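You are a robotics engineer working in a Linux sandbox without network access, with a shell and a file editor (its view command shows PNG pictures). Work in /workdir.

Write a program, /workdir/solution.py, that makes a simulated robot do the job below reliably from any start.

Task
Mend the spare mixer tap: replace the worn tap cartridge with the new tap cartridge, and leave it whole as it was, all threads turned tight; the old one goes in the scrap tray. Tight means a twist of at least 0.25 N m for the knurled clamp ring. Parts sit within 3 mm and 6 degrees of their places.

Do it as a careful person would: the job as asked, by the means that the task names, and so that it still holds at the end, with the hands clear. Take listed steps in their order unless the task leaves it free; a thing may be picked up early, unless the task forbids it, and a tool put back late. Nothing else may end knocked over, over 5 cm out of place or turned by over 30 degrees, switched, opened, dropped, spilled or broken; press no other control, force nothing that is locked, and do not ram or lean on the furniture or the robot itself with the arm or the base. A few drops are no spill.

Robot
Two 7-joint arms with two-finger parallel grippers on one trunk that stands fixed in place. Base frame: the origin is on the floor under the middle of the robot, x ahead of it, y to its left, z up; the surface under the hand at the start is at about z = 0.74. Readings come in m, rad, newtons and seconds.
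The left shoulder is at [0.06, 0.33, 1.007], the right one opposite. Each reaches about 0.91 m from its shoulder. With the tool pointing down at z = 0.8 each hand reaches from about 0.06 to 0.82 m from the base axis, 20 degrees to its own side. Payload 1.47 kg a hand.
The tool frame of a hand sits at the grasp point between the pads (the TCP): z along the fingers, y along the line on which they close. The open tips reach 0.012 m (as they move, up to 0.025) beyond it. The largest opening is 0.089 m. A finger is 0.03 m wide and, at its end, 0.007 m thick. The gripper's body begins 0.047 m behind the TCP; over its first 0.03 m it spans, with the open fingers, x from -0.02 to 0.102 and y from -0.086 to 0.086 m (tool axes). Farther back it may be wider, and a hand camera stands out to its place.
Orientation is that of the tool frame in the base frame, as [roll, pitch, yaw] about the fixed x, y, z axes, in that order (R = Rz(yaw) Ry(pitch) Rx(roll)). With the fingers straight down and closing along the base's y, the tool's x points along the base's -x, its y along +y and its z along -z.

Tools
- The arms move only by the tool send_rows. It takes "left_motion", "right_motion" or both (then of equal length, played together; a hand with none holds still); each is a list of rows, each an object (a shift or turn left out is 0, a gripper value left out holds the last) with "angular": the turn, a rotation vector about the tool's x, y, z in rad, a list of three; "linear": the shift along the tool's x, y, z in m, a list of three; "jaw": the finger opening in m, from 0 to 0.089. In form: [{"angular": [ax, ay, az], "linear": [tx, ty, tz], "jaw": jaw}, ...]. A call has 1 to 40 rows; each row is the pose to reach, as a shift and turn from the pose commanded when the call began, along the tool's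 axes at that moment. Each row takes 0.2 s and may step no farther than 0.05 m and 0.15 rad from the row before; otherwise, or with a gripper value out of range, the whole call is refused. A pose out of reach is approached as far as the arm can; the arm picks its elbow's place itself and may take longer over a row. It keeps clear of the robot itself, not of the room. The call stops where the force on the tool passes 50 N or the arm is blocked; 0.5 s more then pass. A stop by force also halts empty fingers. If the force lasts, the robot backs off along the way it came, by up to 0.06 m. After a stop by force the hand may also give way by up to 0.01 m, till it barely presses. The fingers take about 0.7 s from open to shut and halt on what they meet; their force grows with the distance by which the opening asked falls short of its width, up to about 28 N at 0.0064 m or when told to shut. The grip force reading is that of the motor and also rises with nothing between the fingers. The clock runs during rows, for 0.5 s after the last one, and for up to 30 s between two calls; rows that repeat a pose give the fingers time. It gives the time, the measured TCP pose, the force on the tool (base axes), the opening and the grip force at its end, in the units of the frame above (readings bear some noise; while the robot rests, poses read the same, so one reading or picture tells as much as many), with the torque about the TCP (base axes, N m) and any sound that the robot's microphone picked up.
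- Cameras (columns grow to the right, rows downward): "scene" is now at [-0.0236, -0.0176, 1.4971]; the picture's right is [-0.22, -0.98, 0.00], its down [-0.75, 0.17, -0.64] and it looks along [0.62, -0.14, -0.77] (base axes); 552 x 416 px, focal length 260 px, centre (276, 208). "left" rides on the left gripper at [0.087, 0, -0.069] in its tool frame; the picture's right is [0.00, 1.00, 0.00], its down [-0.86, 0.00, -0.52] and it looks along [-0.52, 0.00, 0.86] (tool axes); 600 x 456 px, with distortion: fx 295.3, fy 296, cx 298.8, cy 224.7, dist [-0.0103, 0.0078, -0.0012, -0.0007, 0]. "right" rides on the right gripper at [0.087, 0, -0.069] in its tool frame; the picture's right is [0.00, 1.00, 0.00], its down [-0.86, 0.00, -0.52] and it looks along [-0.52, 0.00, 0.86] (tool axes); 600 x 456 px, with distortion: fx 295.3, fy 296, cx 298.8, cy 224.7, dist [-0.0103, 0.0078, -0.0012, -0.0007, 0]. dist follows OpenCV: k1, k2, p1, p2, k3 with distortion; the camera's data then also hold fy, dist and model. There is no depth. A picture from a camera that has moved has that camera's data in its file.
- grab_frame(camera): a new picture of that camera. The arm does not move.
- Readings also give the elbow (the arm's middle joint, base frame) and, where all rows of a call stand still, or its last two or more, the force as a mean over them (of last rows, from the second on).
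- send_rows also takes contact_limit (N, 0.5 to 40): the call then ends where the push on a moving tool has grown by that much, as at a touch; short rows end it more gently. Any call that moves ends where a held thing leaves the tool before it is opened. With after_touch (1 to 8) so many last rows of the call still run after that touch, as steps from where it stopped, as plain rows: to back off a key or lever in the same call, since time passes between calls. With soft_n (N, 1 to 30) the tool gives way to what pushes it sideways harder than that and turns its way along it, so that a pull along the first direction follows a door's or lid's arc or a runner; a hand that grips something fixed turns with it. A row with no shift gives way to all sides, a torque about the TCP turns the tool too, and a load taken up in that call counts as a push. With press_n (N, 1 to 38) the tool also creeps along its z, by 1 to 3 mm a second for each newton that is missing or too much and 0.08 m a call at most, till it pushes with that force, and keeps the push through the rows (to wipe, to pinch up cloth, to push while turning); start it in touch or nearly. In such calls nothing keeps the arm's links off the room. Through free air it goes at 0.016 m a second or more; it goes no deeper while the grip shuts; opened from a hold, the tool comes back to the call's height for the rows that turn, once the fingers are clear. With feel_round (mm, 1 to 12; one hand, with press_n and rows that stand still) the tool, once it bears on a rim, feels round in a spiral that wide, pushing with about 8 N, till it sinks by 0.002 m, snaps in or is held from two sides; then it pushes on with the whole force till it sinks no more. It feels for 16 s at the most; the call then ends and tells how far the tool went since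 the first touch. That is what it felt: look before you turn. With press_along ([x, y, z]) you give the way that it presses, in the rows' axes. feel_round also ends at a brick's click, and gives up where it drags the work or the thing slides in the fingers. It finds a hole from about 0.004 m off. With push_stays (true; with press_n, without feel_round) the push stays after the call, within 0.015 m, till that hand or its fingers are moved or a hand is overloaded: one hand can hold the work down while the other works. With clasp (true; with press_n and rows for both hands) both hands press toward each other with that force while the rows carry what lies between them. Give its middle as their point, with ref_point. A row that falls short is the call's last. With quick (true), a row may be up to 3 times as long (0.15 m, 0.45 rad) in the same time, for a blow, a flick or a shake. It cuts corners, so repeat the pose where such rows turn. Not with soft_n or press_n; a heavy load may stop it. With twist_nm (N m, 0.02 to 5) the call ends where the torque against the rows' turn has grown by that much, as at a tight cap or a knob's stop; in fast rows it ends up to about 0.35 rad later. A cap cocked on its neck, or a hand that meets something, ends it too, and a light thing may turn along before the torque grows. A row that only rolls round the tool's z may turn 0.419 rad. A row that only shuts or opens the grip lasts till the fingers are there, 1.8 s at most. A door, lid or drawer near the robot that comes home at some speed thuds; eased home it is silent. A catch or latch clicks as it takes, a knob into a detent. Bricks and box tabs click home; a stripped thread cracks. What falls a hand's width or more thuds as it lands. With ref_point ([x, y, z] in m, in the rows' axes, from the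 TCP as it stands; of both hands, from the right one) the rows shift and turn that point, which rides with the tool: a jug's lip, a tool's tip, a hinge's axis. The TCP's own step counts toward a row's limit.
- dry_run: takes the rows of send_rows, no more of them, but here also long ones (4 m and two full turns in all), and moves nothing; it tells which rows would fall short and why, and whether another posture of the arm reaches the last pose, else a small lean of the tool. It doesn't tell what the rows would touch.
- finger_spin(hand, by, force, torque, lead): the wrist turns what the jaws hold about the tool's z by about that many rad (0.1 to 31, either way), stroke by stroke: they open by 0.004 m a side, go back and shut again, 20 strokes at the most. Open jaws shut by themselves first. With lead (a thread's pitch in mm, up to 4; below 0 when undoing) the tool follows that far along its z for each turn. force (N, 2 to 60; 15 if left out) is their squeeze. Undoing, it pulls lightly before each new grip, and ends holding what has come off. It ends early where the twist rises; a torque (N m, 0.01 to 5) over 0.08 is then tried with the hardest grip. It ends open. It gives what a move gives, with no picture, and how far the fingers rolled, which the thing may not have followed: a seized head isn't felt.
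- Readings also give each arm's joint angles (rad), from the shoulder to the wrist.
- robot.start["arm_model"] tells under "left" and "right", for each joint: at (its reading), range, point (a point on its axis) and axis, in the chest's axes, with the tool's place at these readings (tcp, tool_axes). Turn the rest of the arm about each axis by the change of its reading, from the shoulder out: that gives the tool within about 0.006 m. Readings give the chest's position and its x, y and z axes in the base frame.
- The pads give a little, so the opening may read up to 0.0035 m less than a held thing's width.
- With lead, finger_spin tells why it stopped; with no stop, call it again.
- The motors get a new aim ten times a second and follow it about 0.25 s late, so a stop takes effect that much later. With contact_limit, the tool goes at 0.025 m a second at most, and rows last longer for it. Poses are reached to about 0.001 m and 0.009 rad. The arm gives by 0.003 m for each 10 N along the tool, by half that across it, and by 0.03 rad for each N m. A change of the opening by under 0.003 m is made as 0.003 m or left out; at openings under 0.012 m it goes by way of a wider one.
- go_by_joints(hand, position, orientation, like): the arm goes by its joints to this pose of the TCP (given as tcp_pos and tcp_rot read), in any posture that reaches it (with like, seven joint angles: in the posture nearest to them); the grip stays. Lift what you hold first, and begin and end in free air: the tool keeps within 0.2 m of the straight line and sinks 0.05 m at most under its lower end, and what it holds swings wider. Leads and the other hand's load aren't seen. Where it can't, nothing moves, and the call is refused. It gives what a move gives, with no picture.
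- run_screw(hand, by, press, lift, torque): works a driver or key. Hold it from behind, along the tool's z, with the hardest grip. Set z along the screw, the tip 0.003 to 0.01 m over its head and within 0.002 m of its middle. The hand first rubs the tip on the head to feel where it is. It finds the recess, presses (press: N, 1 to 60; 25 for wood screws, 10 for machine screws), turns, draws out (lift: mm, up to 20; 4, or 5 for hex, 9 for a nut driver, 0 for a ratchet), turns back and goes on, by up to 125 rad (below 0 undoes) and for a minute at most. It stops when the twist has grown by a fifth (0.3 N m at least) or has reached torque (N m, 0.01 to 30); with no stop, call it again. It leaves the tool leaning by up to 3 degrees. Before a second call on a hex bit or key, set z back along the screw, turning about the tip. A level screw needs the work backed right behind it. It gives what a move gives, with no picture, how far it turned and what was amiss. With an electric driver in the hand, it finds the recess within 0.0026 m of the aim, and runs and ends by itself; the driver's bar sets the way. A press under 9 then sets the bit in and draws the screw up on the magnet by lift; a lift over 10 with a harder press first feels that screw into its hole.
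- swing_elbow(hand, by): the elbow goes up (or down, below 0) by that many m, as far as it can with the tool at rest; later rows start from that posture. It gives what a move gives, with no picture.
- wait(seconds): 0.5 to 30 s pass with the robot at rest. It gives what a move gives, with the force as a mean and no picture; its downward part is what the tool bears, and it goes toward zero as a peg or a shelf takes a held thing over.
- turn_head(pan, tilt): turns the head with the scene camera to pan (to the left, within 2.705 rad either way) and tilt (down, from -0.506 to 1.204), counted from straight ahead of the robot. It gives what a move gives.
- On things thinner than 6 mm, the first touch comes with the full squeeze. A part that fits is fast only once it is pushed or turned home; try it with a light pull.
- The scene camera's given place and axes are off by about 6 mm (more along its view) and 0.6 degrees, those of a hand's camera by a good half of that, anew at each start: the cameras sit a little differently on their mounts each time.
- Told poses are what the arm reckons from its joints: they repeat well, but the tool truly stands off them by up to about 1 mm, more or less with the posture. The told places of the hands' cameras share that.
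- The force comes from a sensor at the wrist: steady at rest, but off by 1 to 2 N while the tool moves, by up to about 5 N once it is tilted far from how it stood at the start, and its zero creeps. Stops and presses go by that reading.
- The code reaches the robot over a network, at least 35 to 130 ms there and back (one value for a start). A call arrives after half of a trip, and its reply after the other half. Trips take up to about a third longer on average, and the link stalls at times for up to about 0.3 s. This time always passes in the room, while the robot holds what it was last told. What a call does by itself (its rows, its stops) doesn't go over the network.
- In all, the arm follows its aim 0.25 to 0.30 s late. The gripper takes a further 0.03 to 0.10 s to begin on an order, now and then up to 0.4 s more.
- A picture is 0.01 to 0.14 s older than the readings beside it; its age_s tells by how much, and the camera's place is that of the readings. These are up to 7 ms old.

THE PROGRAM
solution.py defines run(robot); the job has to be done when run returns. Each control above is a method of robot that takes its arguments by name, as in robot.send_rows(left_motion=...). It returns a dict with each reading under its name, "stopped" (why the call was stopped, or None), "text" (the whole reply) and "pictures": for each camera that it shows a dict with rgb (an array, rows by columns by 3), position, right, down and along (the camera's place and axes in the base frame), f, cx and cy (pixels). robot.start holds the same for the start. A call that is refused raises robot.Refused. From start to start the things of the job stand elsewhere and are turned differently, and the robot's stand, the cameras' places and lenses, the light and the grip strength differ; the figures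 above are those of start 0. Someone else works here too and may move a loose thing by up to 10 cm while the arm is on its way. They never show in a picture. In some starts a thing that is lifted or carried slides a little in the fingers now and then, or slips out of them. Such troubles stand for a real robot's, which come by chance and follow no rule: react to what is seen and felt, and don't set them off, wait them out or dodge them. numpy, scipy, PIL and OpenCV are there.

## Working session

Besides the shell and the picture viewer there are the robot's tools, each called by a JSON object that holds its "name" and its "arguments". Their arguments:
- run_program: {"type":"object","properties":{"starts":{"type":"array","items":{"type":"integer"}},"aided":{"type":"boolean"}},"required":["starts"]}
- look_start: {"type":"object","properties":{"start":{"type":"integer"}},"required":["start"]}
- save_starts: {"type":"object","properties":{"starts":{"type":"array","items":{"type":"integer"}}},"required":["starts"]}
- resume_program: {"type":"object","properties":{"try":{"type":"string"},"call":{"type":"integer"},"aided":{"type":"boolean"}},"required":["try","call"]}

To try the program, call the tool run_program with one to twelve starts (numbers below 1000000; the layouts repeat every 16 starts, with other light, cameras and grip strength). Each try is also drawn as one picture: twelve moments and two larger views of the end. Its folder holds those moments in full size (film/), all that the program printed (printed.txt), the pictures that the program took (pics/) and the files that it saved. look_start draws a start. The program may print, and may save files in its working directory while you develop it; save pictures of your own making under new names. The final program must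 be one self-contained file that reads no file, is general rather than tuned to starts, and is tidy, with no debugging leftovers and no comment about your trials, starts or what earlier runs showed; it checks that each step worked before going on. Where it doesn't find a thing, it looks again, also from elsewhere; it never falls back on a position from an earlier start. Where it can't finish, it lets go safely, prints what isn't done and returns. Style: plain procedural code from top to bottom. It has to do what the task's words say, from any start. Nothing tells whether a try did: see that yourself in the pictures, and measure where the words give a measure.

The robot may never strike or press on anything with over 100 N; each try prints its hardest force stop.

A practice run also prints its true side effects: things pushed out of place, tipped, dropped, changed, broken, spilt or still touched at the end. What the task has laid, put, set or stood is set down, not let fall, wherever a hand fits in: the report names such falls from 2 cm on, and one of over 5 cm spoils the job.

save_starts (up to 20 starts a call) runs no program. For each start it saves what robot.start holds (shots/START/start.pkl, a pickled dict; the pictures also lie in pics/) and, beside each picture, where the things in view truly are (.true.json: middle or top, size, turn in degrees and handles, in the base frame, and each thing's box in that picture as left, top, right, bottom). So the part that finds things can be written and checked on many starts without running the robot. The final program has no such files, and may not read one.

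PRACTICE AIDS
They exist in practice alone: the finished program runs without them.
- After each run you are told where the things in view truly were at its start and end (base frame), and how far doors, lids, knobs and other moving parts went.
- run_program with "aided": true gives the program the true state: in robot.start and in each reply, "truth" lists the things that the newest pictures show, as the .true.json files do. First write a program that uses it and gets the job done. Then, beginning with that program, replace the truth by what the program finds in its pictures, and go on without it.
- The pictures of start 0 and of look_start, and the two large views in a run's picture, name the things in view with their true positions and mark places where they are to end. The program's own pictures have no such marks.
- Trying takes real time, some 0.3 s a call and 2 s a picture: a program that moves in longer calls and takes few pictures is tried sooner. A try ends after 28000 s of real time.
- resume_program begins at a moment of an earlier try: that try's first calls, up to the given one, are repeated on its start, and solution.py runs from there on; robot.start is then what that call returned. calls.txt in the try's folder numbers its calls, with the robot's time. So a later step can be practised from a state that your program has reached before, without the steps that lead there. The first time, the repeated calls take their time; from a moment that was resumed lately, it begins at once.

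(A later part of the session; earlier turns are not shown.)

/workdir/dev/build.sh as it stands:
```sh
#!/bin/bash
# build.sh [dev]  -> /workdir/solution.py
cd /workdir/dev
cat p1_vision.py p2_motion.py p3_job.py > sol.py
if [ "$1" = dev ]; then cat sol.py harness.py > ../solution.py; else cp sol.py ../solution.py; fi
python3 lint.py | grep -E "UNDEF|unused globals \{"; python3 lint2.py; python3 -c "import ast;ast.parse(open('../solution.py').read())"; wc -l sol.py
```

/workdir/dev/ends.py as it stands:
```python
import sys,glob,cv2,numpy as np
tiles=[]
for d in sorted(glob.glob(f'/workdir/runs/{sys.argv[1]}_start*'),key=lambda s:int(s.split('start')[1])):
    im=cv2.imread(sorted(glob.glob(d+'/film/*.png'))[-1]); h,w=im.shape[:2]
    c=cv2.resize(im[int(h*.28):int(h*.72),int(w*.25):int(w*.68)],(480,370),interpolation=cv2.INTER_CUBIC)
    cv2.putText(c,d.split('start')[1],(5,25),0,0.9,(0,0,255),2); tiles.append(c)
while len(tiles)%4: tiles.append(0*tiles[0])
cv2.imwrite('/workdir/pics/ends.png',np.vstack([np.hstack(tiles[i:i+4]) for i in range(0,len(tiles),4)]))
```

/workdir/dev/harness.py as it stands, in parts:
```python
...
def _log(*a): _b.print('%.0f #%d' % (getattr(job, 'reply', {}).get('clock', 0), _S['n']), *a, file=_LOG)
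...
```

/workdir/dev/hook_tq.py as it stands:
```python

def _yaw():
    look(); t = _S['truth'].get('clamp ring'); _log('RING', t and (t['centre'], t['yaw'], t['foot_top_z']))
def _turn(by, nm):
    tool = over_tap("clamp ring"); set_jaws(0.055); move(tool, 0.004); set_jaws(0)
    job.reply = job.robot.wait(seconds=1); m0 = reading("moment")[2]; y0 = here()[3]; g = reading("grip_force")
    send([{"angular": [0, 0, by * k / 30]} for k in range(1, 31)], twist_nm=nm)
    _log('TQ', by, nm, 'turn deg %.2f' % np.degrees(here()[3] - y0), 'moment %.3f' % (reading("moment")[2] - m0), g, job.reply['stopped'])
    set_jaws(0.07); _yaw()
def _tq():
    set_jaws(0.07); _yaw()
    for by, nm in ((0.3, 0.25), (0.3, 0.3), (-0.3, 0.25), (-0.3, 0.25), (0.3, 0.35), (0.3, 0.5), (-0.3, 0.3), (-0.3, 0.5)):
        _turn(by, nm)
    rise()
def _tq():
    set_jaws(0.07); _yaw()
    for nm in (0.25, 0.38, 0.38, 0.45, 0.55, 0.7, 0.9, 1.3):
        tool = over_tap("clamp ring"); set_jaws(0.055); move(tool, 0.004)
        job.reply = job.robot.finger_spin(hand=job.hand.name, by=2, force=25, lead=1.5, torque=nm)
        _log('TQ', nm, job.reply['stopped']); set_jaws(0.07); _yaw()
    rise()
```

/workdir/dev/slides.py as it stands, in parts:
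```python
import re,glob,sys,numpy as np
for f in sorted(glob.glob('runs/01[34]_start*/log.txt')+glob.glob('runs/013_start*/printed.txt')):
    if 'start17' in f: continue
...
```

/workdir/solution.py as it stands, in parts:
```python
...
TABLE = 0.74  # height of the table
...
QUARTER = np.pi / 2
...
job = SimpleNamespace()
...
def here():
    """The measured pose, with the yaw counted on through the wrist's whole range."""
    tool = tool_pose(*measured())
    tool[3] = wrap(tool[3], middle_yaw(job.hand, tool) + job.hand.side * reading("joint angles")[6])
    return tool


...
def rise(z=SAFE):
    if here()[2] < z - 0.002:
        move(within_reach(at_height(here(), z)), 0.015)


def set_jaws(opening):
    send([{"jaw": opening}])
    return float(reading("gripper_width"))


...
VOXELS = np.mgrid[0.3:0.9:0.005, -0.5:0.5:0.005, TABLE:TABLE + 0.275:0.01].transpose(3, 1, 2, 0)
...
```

```bash
cd /workdir/dev; ./build.sh dev; cat hook_tq.py >> ../solution.py; cat >> ../solution.py <<'E'

def _job(robot):
    import pickle
    job.robot, job.reply, job.held, job.first_felt, job.failed_grasps = robot, robot.start, None, {}, []
    job.free = np.zeros(VOXELS.shape[:-1], bool)
    chest = np.array(robot.start["chest position"])
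    job.hands = [SimpleNamespace(name=n, side=s, error=0.0, mount=np.zeros(6), shoulder=chest + [0.06, 0.33 * s, 0]) for n, s in (("left", 1), ("right", -1))]
    job.hand = job.worker = job.hands[1]
    job.places = {"tap": np.r_[here()[:2], TABLE, 3 * QUARTER, 0]}
    _log('at', here())
    set_jaws(0.07); _yaw()
    for by, nm in ((0.3, 0.25), (0.3, 0.3), (0.3, 0.35)):
        _turn(by, nm)
    rise()
_run = _job
E
```

```text
1232 sol.py
```

{"name": "resume_program", "arguments": {"try": "045_start96", "call": 324, "aided": true}}

```text
start 96: the program ran to its end; ended at 842 s after 24 calls; force stops 0; side effects: none; picture: runs/046_start96/film.png
truly, at the start (base frame, m): new tap cartridge middle [0.48, 0.002, 0.777], turned 27.0 degrees; tap handle middle [0.65, -0.06, 0.887], turned -90.0 degrees; tap cover middle [0.65, -0.03, 0.854], turned -90.0 degrees; tap scrap top [0.545, -0.205, 0.744], turned -90.0 degrees; valve knob middle [0.53, 0.215, 0.751], turned -90.0 degrees; swivel spout middle [0.522, 0.36, 0.815], turned -90.0 degrees; scrap tray middle [0.545, -0.205, 0.751], turned -90.0 degrees; carbon cartridge middle [0.57, 0.285, 0.78], turned -90.0 degrees; sediment cartridge middle [0.615, 0.215, 0.78], turned -90.0 degrees
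truly, at the end (base frame, m): new tap cartridge middle [0.648, -0.03, 0.856], turned -91.0 degrees; heat stop ring middle [0.532, 0.137, 0.743], turned -92.0 degrees; tap handle middle [0.544, 0.04, 0.753], turned -84.0 degrees; knurled clamp ring middle [0.65, -0.03, 0.851], turned -56.0 degrees; tap cover middle [0.546, -0.09, 0.759], turned -90.0 degrees; worn tap cartridge middle [0.543, -0.205, 0.781], turned -91.0 degrees; tap scrap top [0.545, -0.205, 0.744], turned -90.0 degrees; tap leaflet middle [0.871, -0.017, 0.873], turned -77.0 degrees; scrap tray middle [0.545, -0.205, 0.751], turned -90.0 degrees; sediment cartridge middle [0.615, 0.215, 0.78], turned -90.0 degrees; valve knob middle [0.53, 0.215, 0.751], turned -90.0 degrees; mineral cartridge middle [0.66, 0.285, 0.78], turned -90.0 degrees; carbon cartridge middle [0.57, 0.285, 0.78], turned -90.0 degrees; swivel spout middle [0.522, 0.36, 0.815], turned -90.0 degrees; housing seal middle [0.545, 0.425, 0.758], turned -90.0 degrees
```

```bash
cd /workdir/dev; grep -E "RING|TQ|Trace|Error" ../runs/046_start96/log.txt | cut -c1-220; ./build.sh; md5sum ../solution.py; python3 ends.py 045
```

```text
807 #2 RING ([0.65, -0.03, 0.851], -56.0, [0.839, 0.863])
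818 #7 TQ 0.3 0.25 turn deg -0.29 moment -0.040 28.0 stopped in row 3 (right hand): the torque grew by the amount asked; the commanded pose is now the measured one
819 #9 RING ([0.65, -0.03, 0.851], -56.0, [0.839, 0.863])
832 #14 TQ 0.3 0.3 turn deg -11.29 moment -0.130 27.2 stopped in row 22 (right hand): the torque grew by the amount asked; the commanded pose is now the measured one
832 #16 RING ([0.65, -0.03, 0.851], -56.0, [0.839, 0.863])
839 #21 TQ 0.3 0.35 turn deg -0.29 moment 0.050 27.1 stopped in row 3 (right hand): the torque grew by the amount asked; the commanded pose is now the measured one
840 #23 RING ([0.65, -0.03, 0.851], -56.0, [0.839, 0.863])
1232 sol.py
54769e3f678bccd6fb8d525a90a3499b  ../solution.py
```

View /workdir/pics/ends.png

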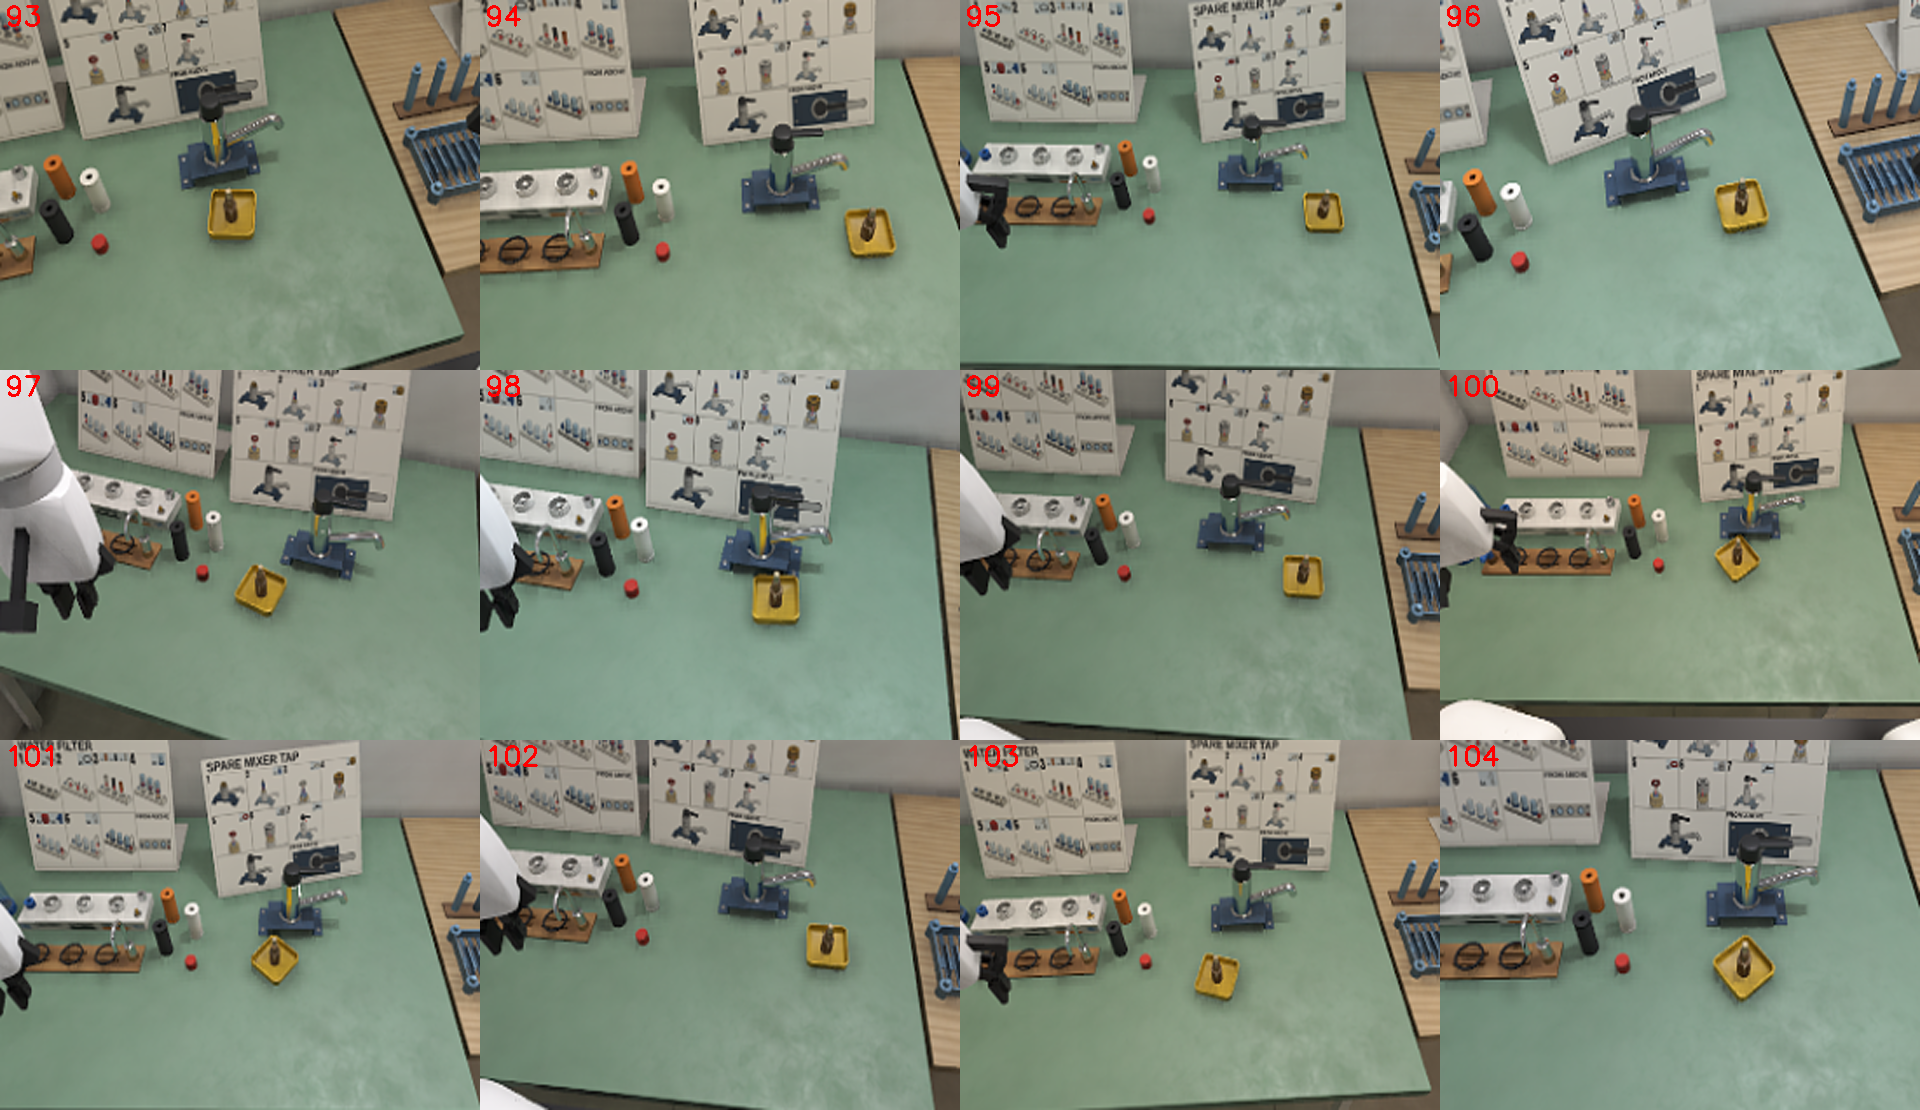

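{"name": "run_program", "arguments": {"starts": [105,106,107,108,109,110,111,112,113,114,115,116]}}

```text
start 105: the program ran to its end; ended at 904 s after 365 calls; force stops 0; side effects: none; picture: runs/047_start105/film.png
truly, at the start (base frame, m): new tap cartridge middle [0.614, -0.083, 0.777], turned -5.0 degrees; tap handle middle [0.6, 0.04, 0.887], turned -90.0 degrees; tap cover middle [0.6, 0.07, 0.854], turned -90.0 degrees; tap scrap top [0.495, -0.105, 0.744], turned -90.0 degrees; valve knob middle [0.48, 0.315, 0.751], turned -90.0 degrees; sediment cartridge middle [0.565, 0.315, 0.78], turned -90.0 degrees; carbon cartridge middle [0.52, 0.385, 0.78], turned -90.0 degrees; swivel spout middle [0.472, 0.46, 0.815], turned -90.0 degrees; scrap tray middle [0.495, -0.105, 0.751], turned -90.0 degrees
truly, at the end (base frame, m): tap handle middle [0.6, 0.04, 0.888], turned -90.0 degrees; tap cover middle [0.6, 0.07, 0.854], turned -89.0 degrees; worn tap cartridge middle [0.492, -0.106, 0.781], turned -90.0 degrees; tap scrap top [0.495, -0.105, 0.744], turned -90.0 degrees; swivel spout middle [0.472, 0.46, 0.815], turned -90.0 degrees; valve knob middle [0.48, 0.315, 0.751], turned -90.0 degrees; carbon cartridge middle [0.52, 0.385, 0.78], turned -90.0 degrees; plate tier middle [0.49, -0.458, 0.761], turned -90.0 degrees; housing seal middle [0.495, 0.525, 0.758], turned -90.0 degrees; sediment cartridge middle [0.565, 0.315, 0.78], turned -90.0 degrees
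The tap is mended.

start 106: the program ran to its end; ended at 892 s after 365 calls; force stops 0; side effects: none; picture: runs/047_start106/film.png
truly, at the start (base frame, m): new tap cartridge middle [0.595, 0.105, 0.777], turned 148.0 degrees; tap handle middle [0.6, -0.11, 0.887], turned -90.0 degrees; tap cover middle [0.6, -0.08, 0.854], turned -90.0 degrees; tap scrap top [0.495, -0.255, 0.744], turned -90.0 degrees; scrap tray middle [0.495, -0.255, 0.751], turned -90.0 degrees; swivel spout middle [0.472, 0.31, 0.815], turned -90.0 degrees; valve knob middle [0.48, 0.165, 0.751], turned -90.0 degrees; sediment cartridge middle [0.565, 0.165, 0.78], turned -90.0 degrees; carbon cartridge middle [0.52, 0.235, 0.78], turned -90.0 degrees
truly, at the end (base frame, m): new tap cartridge middle [0.599, -0.08, 0.856], turned -88.0 degrees; tap handle middle [0.602, -0.11, 0.888], turned -88.0 degrees; tap cover middle [0.6, -0.08, 0.854], turned -90.0 degrees; worn tap cartridge middle [0.494, -0.255, 0.781], turned -90.0 degrees; tap scrap top [0.495, -0.255, 0.744], turned -90.0 degrees; swivel spout middle [0.472, 0.31, 0.815], turned -90.0 degrees; housing seal middle [0.495, 0.375, 0.758], turned -90.0 degrees; housing seal middle [0.495, 0.46, 0.758], turned -90.0 degrees; carbon cartridge middle [0.52, 0.235, 0.78], turned -90.0 degrees; seal board middle [0.495, 0.46, 0.752], turned -90.0 degrees; scrap tray middle [0.495, -0.255, 0.751], turned -90.0 degrees; housing seal middle [0.495, 0.545, 0.758], turned -90.0 degrees; valve knob middle [0.48, 0.165, 0.751], turned -90.0 degrees
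The tap is mended.

start 107: the program ran to its end; ended at 961 s after 402 calls; force stops 0; side effects: none; picture: runs/047_start107/film.png
truly, at the start (base frame, m): new tap cartridge middle [0.697, -0.133, 0.777], turned 28.0 degrees; tap handle middle [0.6, -0.01, 0.887], turned -90.0 degrees; tap cover middle [0.6, 0.02, 0.854], turned -90.0 degrees; tap scrap top [0.443, 0.081, 0.744], turned 113.0 degrees; scrap tray middle [0.443, 0.081, 0.751], turned 113.0 degrees; valve knob middle [0.48, 0.265, 0.751], turned -90.0 degrees; sediment cartridge middle [0.565, 0.265, 0.78], turned -90.0 degrees; carbon cartridge middle [0.52, 0.335, 0.78], turned -90.0 degrees; swivel spout middle [0.472, 0.41, 0.815], turned -90.0 degrees
truly, at the end (base frame, m): tap handle middle [0.6, -0.01, 0.887], turned -90.0 degrees; tap cover middle [0.6, 0.02, 0.854], turned -90.0 degrees; worn tap cartridge middle [0.442, 0.08, 0.781], turned -90.0 degrees; tap scrap top [0.443, 0.081, 0.744], turned 113.0 degrees; swivel spout middle [0.472, 0.41, 0.815], turned -90.0 degrees; carbon cartridge middle [0.52, 0.335, 0.78], turned -90.0 degrees; valve knob middle [0.48, 0.265, 0.751], turned -90.0 degrees; housing seal middle [0.495, 0.475, 0.758], turned -90.0 degrees; plate tier middle [0.49, -0.508, 0.761], turned -90.0 degrees; sediment cartridge middle [0.565, 0.265, 0.78], turned -90.0 degrees
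The tap is mended.

start 108: the program ran to its end; ended at 853 s after 369 calls; force stops 0; side effects: none; picture: runs/047_start108/film.png
truly, at the start (base frame, m): new tap cartridge middle [0.442, 0.051, 0.777], turned -90.0 degrees; tap handle middle [0.6, -0.11, 0.887], turned -90.0 degrees; tap cover middle [0.6, -0.08, 0.854], turned -90.0 degrees; tap scrap top [0.495, -0.255, 0.744], turned -90.0 degrees; swivel spout middle [0.472, 0.31, 0.815], turned -90.0 degrees; valve knob middle [0.48, 0.165, 0.751], turned -90.0 degrees; carbon cartridge middle [0.52, 0.235, 0.78], turned -90.0 degrees; sediment cartridge middle [0.565, 0.165, 0.78], turned -90.0 degrees; scrap tray middle [0.495, -0.255, 0.751], turned -90.0 degrees; mineral cartridge middle [0.61, 0.235, 0.78], turned -90.0 degrees; housing seal middle [0.495, 0.375, 0.758], turned -90.0 degrees
truly, at the end (base frame, m): new tap cartridge middle [0.599, -0.08, 0.856], turned -89.0 degrees; tap handle middle [0.601, -0.11, 0.888], turned -90.0 degrees; tap cover middle [0.6, -0.08, 0.854], turned -90.0 degrees; worn tap cartridge middle [0.494, -0.253, 0.781], turned -90.0 degrees; tap scrap top [0.495, -0.255, 0.744], turned -90.0 degrees; swivel spout middle [0.472, 0.31, 0.815], turned -90.0 degrees; housing seal middle [0.495, 0.375, 0.758], turned -90.0 degrees; housing seal middle [0.495, 0.46, 0.758], turned -90.0 degrees; carbon cartridge middle [0.52, 0.235, 0.78], turned -90.0 degrees; seal board middle [0.495, 0.46, 0.752], turned -90.0 degrees; scrap tray middle [0.495, -0.255, 0.751], turned -90.0 degrees; housing seal middle [0.495, 0.545, 0.758], turned -90.0 degrees; valve knob middle [0.48, 0.165, 0.751], turned -90.0 degrees
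take off washer: it slipped out of the fingers
The tap is mended.

start 109: the program ran to its end; ended at 1091 s after 441 calls; force stops 0; side effects: none; picture: runs/047_start109/film.png
truly, at the start (base frame, m): new tap cartridge middle [0.636, -0.154, 0.777], turned 93.0 degrees; tap handle middle [0.6, -0.06, 0.887], turned -90.0 degrees; tap cover middle [0.6, -0.03, 0.854], turned -90.0 degrees; tap scrap top [0.479, -0.041, 0.744], turned -14.0 degrees; scrap tray middle [0.479, -0.041, 0.751], turned -14.0 degrees; valve knob middle [0.48, 0.215, 0.751], turned -90.0 degrees; sediment cartridge middle [0.565, 0.215, 0.78], turned -90.0 degrees; carbon cartridge middle [0.52, 0.285, 0.78], turned -90.0 degrees; swivel spout middle [0.472, 0.36, 0.815], turned -90.0 degrees
truly, at the end (base frame, m): new tap cartridge middle [0.598, -0.029, 0.856], turned -89.0 degrees; tap handle middle [0.6, -0.059, 0.887], turned -90.0 degrees; tap cover middle [0.6, -0.03, 0.854], turned -90.0 degrees; worn tap cartridge middle [0.477, -0.041, 0.781], turned -90.0 degrees; tap scrap top [0.479, -0.041, 0.744], turned -14.0 degrees; swivel spout middle [0.472, 0.36, 0.815], turned -90.0 degrees; housing seal middle [0.495, 0.425, 0.758], turned -90.0 degrees; carbon cartridge middle [0.52, 0.285, 0.78], turned -90.0 degrees; valve knob middle [0.48, 0.215, 0.751], turned -90.0 degrees; housing seal middle [0.495, 0.51, 0.758], turned -90.0 degrees; seal board middle [0.495, 0.51, 0.752], turned -90.0 degrees
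take off washer: it slipped out of the fingers
put on new cartridge: it slipped out of the fingers
The tap is mended.

start 110: the program ran to its end; ended at 886 s after 371 calls; force stops 0; side effects: none; picture: runs/047_start110/film.png
truly, at the start (base frame, m): new tap cartridge middle [0.594, 0.1, 0.777], turned 45.0 degrees; tap handle middle [0.6, -0.11, 0.887], turned -90.0 degrees; tap cover middle [0.6, -0.08, 0.854], turned -90.0 degrees; tap scrap top [0.495, -0.255, 0.744], turned -90.0 degrees; swivel spout middle [0.472, 0.31, 0.815], turned -90.0 degrees; valve knob middle [0.48, 0.165, 0.751], turned -90.0 degrees; sediment cartridge middle [0.565, 0.165, 0.78], turned -90.0 degrees; carbon cartridge middle [0.52, 0.235, 0.78], turned -90.0 degrees; scrap tray middle [0.495, -0.255, 0.751], turned -90.0 degrees
truly, at the end (base frame, m): new tap cartridge middle [0.599, -0.08, 0.856], turned -90.0 degrees; tap handle middle [0.6, -0.11, 0.888], turned -90.0 degrees; tap cover middle [0.6, -0.08, 0.854], turned -91.0 degrees; worn tap cartridge middle [0.494, -0.254, 0.781], turned -91.0 degrees; tap scrap top [0.495, -0.255, 0.744], turned -90.0 degrees; swivel spout middle [0.472, 0.31, 0.815], turned -90.0 degrees; housing seal middle [0.495, 0.375, 0.758], turned -90.0 degrees; housing seal middle [0.495, 0.46, 0.758], turned -90.0 degrees; carbon cartridge middle [0.52, 0.235, 0.78], turned -90.0 degrees; seal board middle [0.495, 0.46, 0.752], turned -90.0 degrees; scrap tray middle [0.495, -0.255, 0.751], turned -90.0 degrees; housing seal middle [0.495, 0.545, 0.758], turned -90.0 degrees; valve knob middle [0.48, 0.165, 0.751], turned -90.0 degrees
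put on handle: it is no longer where it was
The tap is mended.

start 111: the program ran to its end; ended at 875 s after 357 calls; force stops 0; side effects: none; picture: runs/047_start111/film.png
truly, at the start (base frame, m): new tap cartridge middle [0.605, 0.104, 0.777], turned 54.0 degrees; tap handle middle [0.65, -0.06, 0.887], turned -90.0 degrees; tap cover middle [0.65, -0.03, 0.854], turned -90.0 degrees; tap scrap top [0.545, -0.205, 0.744], turned -90.0 degrees; valve knob middle [0.53, 0.215, 0.751], turned -90.0 degrees; scrap tray middle [0.545, -0.205, 0.751], turned -90.0 degrees; sediment cartridge middle [0.615, 0.215, 0.78], turned -90.0 degrees; swivel spout middle [0.522, 0.36, 0.815], turned -90.0 degrees; carbon cartridge middle [0.57, 0.285, 0.78], turned -90.0 degrees
truly, at the end (base frame, m): new tap cartridge middle [0.649, -0.029, 0.856], turned -88.0 degrees; tap handle middle [0.651, -0.06, 0.888], turned -88.0 degrees; tap cover middle [0.65, -0.03, 0.854], turned -90.0 degrees; worn tap cartridge middle [0.544, -0.205, 0.781], turned -90.0 degrees; tap scrap top [0.545, -0.205, 0.744], turned -90.0 degrees; swivel spout middle [0.522, 0.36, 0.815], turned -90.0 degrees; housing seal middle [0.545, 0.425, 0.758], turned -90.0 degrees; carbon cartridge middle [0.57, 0.285, 0.78], turned -90.0 degrees
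The tap is mended.

start 112: the program ran to its end; ended at 829 s after 361 calls; force stops 0; side effects: none; picture: runs/047_start112/film.png
truly, at the start (base frame, m): new tap cartridge middle [0.48, 0.002, 0.777], turned 27.0 degrees; tap handle middle [0.65, -0.06, 0.887], turned -90.0 degrees; tap cover middle [0.65, -0.03, 0.854], turned -90.0 degrees; tap scrap top [0.545, -0.205, 0.744], turned -90.0 degrees; scrap tray middle [0.545, -0.205, 0.751], turned -90.0 degrees; valve knob middle [0.53, 0.215, 0.751], turned -90.0 degrees; swivel spout middle [0.522, 0.36, 0.815], turned -90.0 degrees; carbon cartridge middle [0.57, 0.285, 0.78], turned -90.0 degrees; sediment cartridge middle [0.615, 0.215, 0.78], turned -90.0 degrees
truly, at the end (base frame, m): new tap cartridge middle [0.648, -0.03, 0.856], turned -91.0 degrees; tap handle middle [0.649, -0.06, 0.888], turned -91.0 degrees; tap cover middle [0.65, -0.03, 0.854], turned -90.0 degrees; worn tap cartridge middle [0.544, -0.207, 0.781], turned -90.0 degrees; tap scrap top [0.545, -0.205, 0.744], turned -90.0 degrees; swivel spout middle [0.522, 0.36, 0.815], turned -90.0 degrees; housing seal middle [0.545, 0.425, 0.758], turned -90.0 degrees; carbon cartridge middle [0.57, 0.285, 0.78], turned -90.0 degrees
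The tap is mended.

start 113: the program ran to its end; ended at 928 s after 378 calls; force stops 0; side effects: none; picture: runs/047_start113/film.png
truly, at the start (base frame, m): new tap cartridge middle [0.582, 0.121, 0.777], turned -150.0 degrees; tap handle middle [0.7, 0.09, 0.887], turned -90.0 degrees; tap cover middle [0.7, 0.12, 0.854], turned -90.0 degrees; tap scrap top [0.574, 0.224, 0.744], turned 78.0 degrees
truly, at the end (base frame, m): tap handle middle [0.701, 0.09, 0.888], turned -90.0 degrees; tap cover middle [0.7, 0.12, 0.854], turned -90.0 degrees; worn tap cartridge middle [0.573, 0.224, 0.781], turned -90.0 degrees; tap scrap top [0.574, 0.224, 0.744], turned 78.0 degrees
put on handle: it is no longer where it was
put on handle: something was in the way
The tap is mended.

start 114: the program ran to its end; ended at 848 s after 357 calls; force stops 0; side effects: none; picture: runs/047_start114/film.png
truly, at the start (base frame, m): new tap cartridge middle [0.467, 0.174, 0.777], turned 94.0 degrees; tap handle middle [0.65, 0.09, 0.887], turned -90.0 degrees; tap cover middle [0.65, 0.12, 0.854], turned -90.0 degrees; tap scrap top [0.555, 0.075, 0.744], turned 8.0 degrees; valve knob middle [0.53, 0.365, 0.751], turned -90.0 degrees; sediment cartridge middle [0.615, 0.365, 0.78], turned -90.0 degrees; carbon cartridge middle [0.57, 0.435, 0.78], turned -90.0 degrees; swivel spout middle [0.522, 0.51, 0.815], turned -90.0 degrees; scrap tray middle [0.555, 0.075, 0.751], turned 8.0 degrees; mineral cartridge middle [0.66, 0.435, 0.78], turned -90.0 degrees
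truly, at the end (base frame, m): tap handle middle [0.651, 0.09, 0.887], turned -90.0 degrees; tap cover middle [0.65, 0.12, 0.854], turned -89.0 degrees; worn tap cartridge middle [0.553, 0.075, 0.781], turned -90.0 degrees; tap scrap top [0.555, 0.075, 0.744], turned 8.0 degrees; swivel spout middle [0.522, 0.51, 0.815], turned -90.0 degrees; valve knob middle [0.53, 0.365, 0.751], turned -90.0 degrees; plate tier middle [0.54, -0.408, 0.761], turned -90.0 degrees; carbon cartridge middle [0.57, 0.435, 0.78], turned -90.0 degrees
The tap is mended.

start 115: the program ran to its end; ended at 868 s after 364 calls; force stops 0; side effects: none; picture: runs/047_start115/film.png
truly, at the start (base frame, m): new tap cartridge middle [0.371, 0.125, 0.777], turned 147.0 degrees; tap handle middle [0.6, 0.04, 0.887], turned -90.0 degrees; tap cover middle [0.6, 0.07, 0.854], turned -90.0 degrees; tap scrap top [0.495, -0.105, 0.744], turned -90.0 degrees; scrap tray middle [0.495, -0.105, 0.751], turned -90.0 degrees; valve knob middle [0.48, 0.315, 0.751], turned -90.0 degrees; sediment cartridge middle [0.565, 0.315, 0.78], turned -90.0 degrees; carbon cartridge middle [0.52, 0.385, 0.78], turned -90.0 degrees; swivel spout middle [0.472, 0.46, 0.815], turned -90.0 degrees
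truly, at the end (base frame, m): tap handle middle [0.601, 0.04, 0.888], turned -89.0 degrees; tap cover middle [0.6, 0.07, 0.854], turned -90.0 degrees; worn tap cartridge middle [0.492, -0.104, 0.781], turned -90.0 degrees; tap scrap top [0.495, -0.105, 0.744], turned -90.0 degrees; swivel spout middle [0.472, 0.46, 0.815], turned -90.0 degrees; valve knob middle [0.48, 0.315, 0.751], turned -90.0 degrees; carbon cartridge middle [0.52, 0.385, 0.78], turned -90.0 degrees; plate tier middle [0.49, -0.458, 0.761], turned -90.0 degrees; housing seal middle [0.495, 0.525, 0.758], turned -90.0 degrees; sediment cartridge middle [0.565, 0.315, 0.78], turned -90.0 degrees
The tap is mended.

start 116: the program ran to its end; ended at 815 s after 354 calls; force stops 0; side effects: none; picture: runs/047_start116/film.png
truly, at the start (base frame, m): new tap cartridge middle [0.372, 0.021, 0.777], turned -44.0 degrees; tap handle middle [0.6, -0.11, 0.887], turned -90.0 degrees; tap cover middle [0.6, -0.08, 0.854], turned -90.0 degrees; tap scrap top [0.496, -0.042, 0.744], turned -54.0 degrees; swivel spout middle [0.472, 0.31, 0.815], turned -90.0 degrees; valve knob middle [0.48, 0.165, 0.751], turned -90.0 degrees; sediment cartridge middle [0.565, 0.165, 0.78], turned -90.0 degrees; carbon cartridge middle [0.52, 0.235, 0.78], turned -90.0 degrees; scrap tray middle [0.496, -0.042, 0.751], turned -54.0 degrees; mineral cartridge middle [0.61, 0.235, 0.78], turned -90.0 degrees
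truly, at the end (base frame, m): new tap cartridge middle [0.599, -0.08, 0.856], turned -91.0 degrees; tap handle middle [0.6, -0.11, 0.888], turned -91.0 degrees; tap cover middle [0.6, -0.08, 0.854], turned -90.0 degrees; worn tap cartridge middle [0.495, -0.043, 0.781], turned -90.0 degrees; tap scrap top [0.496, -0.042, 0.744], turned -54.0 degrees; swivel spout middle [0.472, 0.31, 0.815], turned -90.0 degrees; housing seal middle [0.495, 0.375, 0.758], turned -90.0 degrees; housing seal middle [0.495, 0.46, 0.758], turned -90.0 degrees; carbon cartridge middle [0.52, 0.235, 0.78], turned -90.0 degrees; seal board middle [0.495, 0.46, 0.752], turned -90.0 degrees; housing seal middle [0.495, 0.545, 0.758], turned -90.0 degrees; valve knob middle [0.48, 0.165, 0.751], turned -90.0 degrees
The tap is mended.
```

```bash
cd /workdir; python3 dev/ends.py 047; grep -v mended runs/04[457]_start*/printed.txt | sed 's/runs\///; s/\/printed.txt//'; echo; grep -l mended runs/04[457]_start*/printed.txt | wc -l; md5sum solution.py runs/044_start81/solution.py runs/047_start116/solution.py; grep -c -E "_LOG|truth|pickle|open\(" solution.py
```

```text
044_start83:take off clamp ring: it slipped out of the fingers
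044_start83:put on new cartridge: it slipped out of the fingers
044_start83:put on washer: it slipped out of the fingers
044_start85:take off washer: it slipped out of the fingers
044_start91:put on cover: it is no longer where it was
045_start93:take off stop ring: it slipped out of the fingers
045_start94:put on cover: it does not go on
045_start96:take off clamp ring: it slipped out of the fingers
047_start108:take off washer: it slipped out of the fingers
047_start109:take off washer: it slipped out of the fingers
047_start109:put on new cartridge: it slipped out of the fingers
047_start110:put on handle: it is no longer where it was
047_start113:put on handle: it is no longer where it was
047_start113:put on handle: something was in the way

36
54769e3f678bccd6fb8d525a90a3499b  solution.py
54769e3f678bccd6fb8d525a90a3499b  runs/044_start81/solution.py
54769e3f678bccd6fb8d525a90a3499b  runs/047_start116/solution.py
0
```

View /workdir/pics/ends.png

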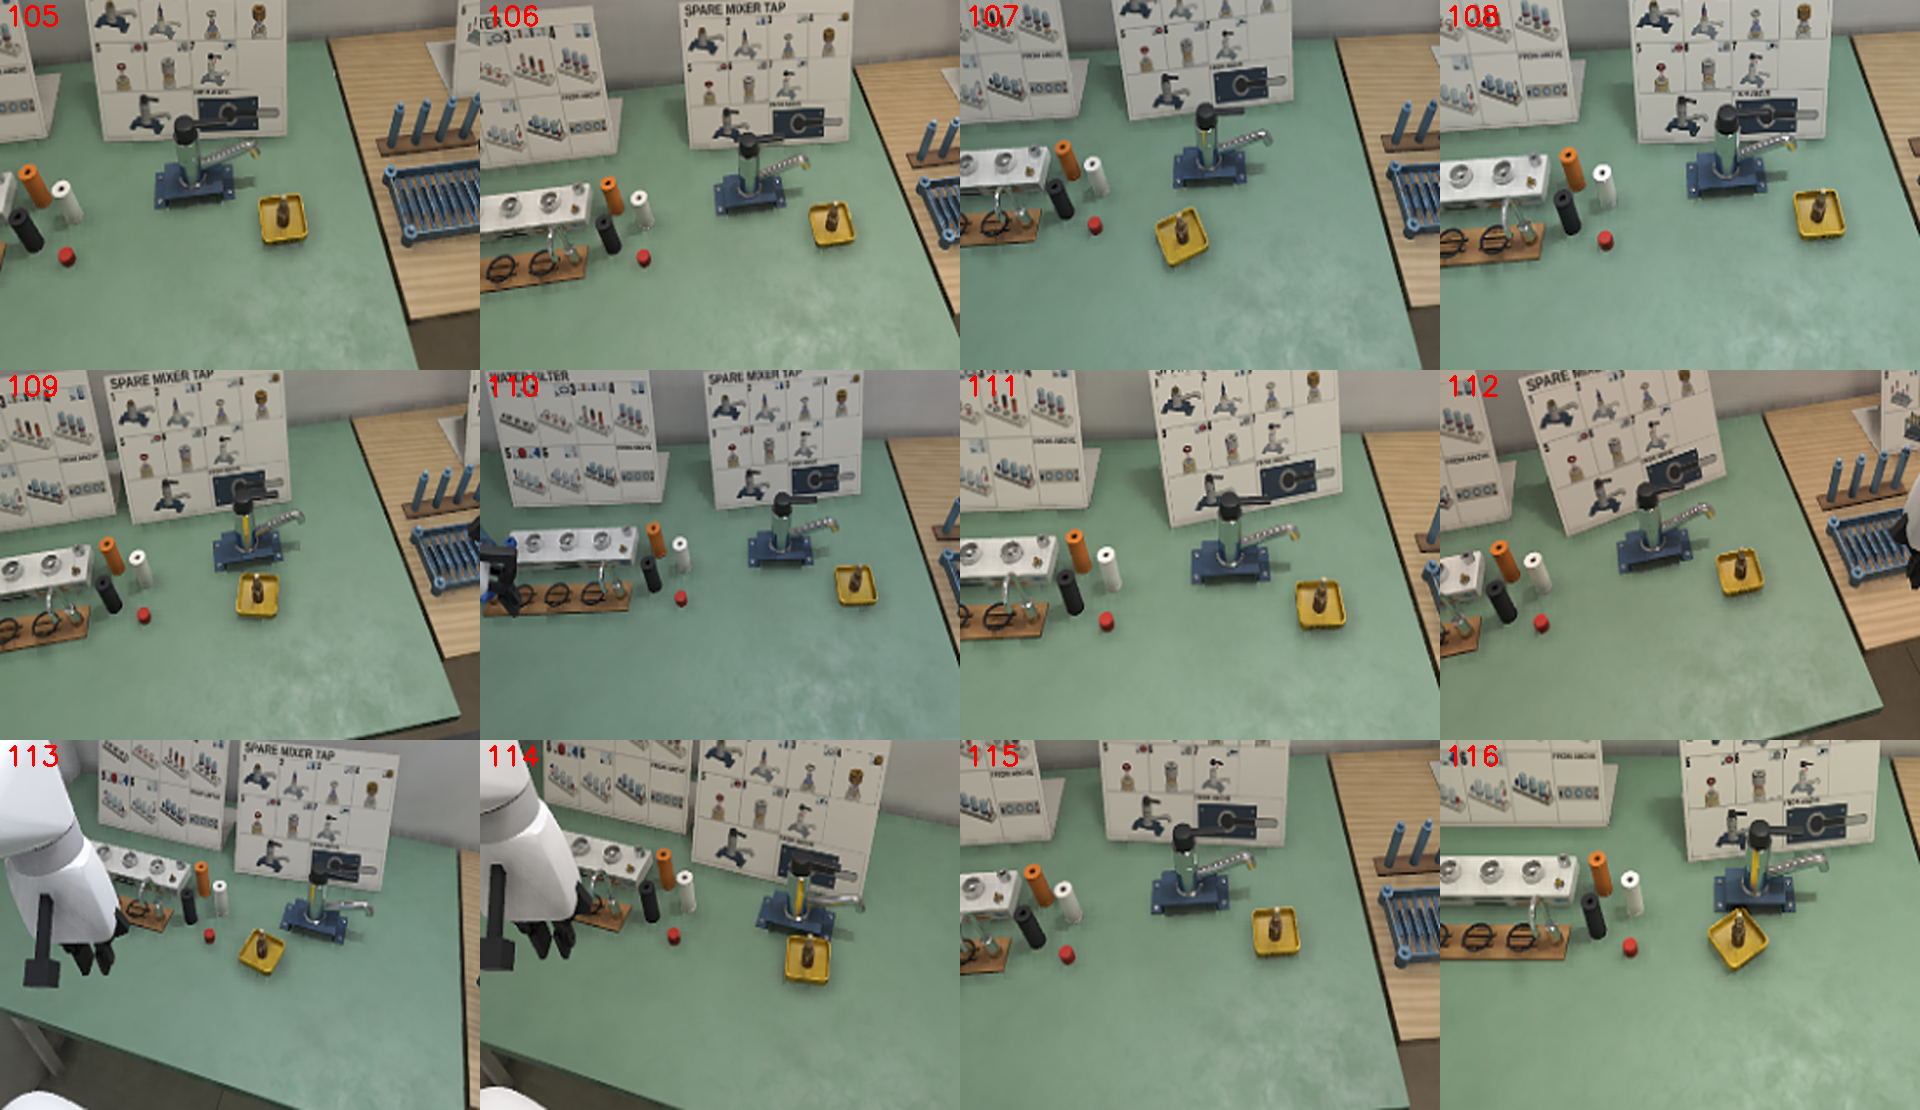

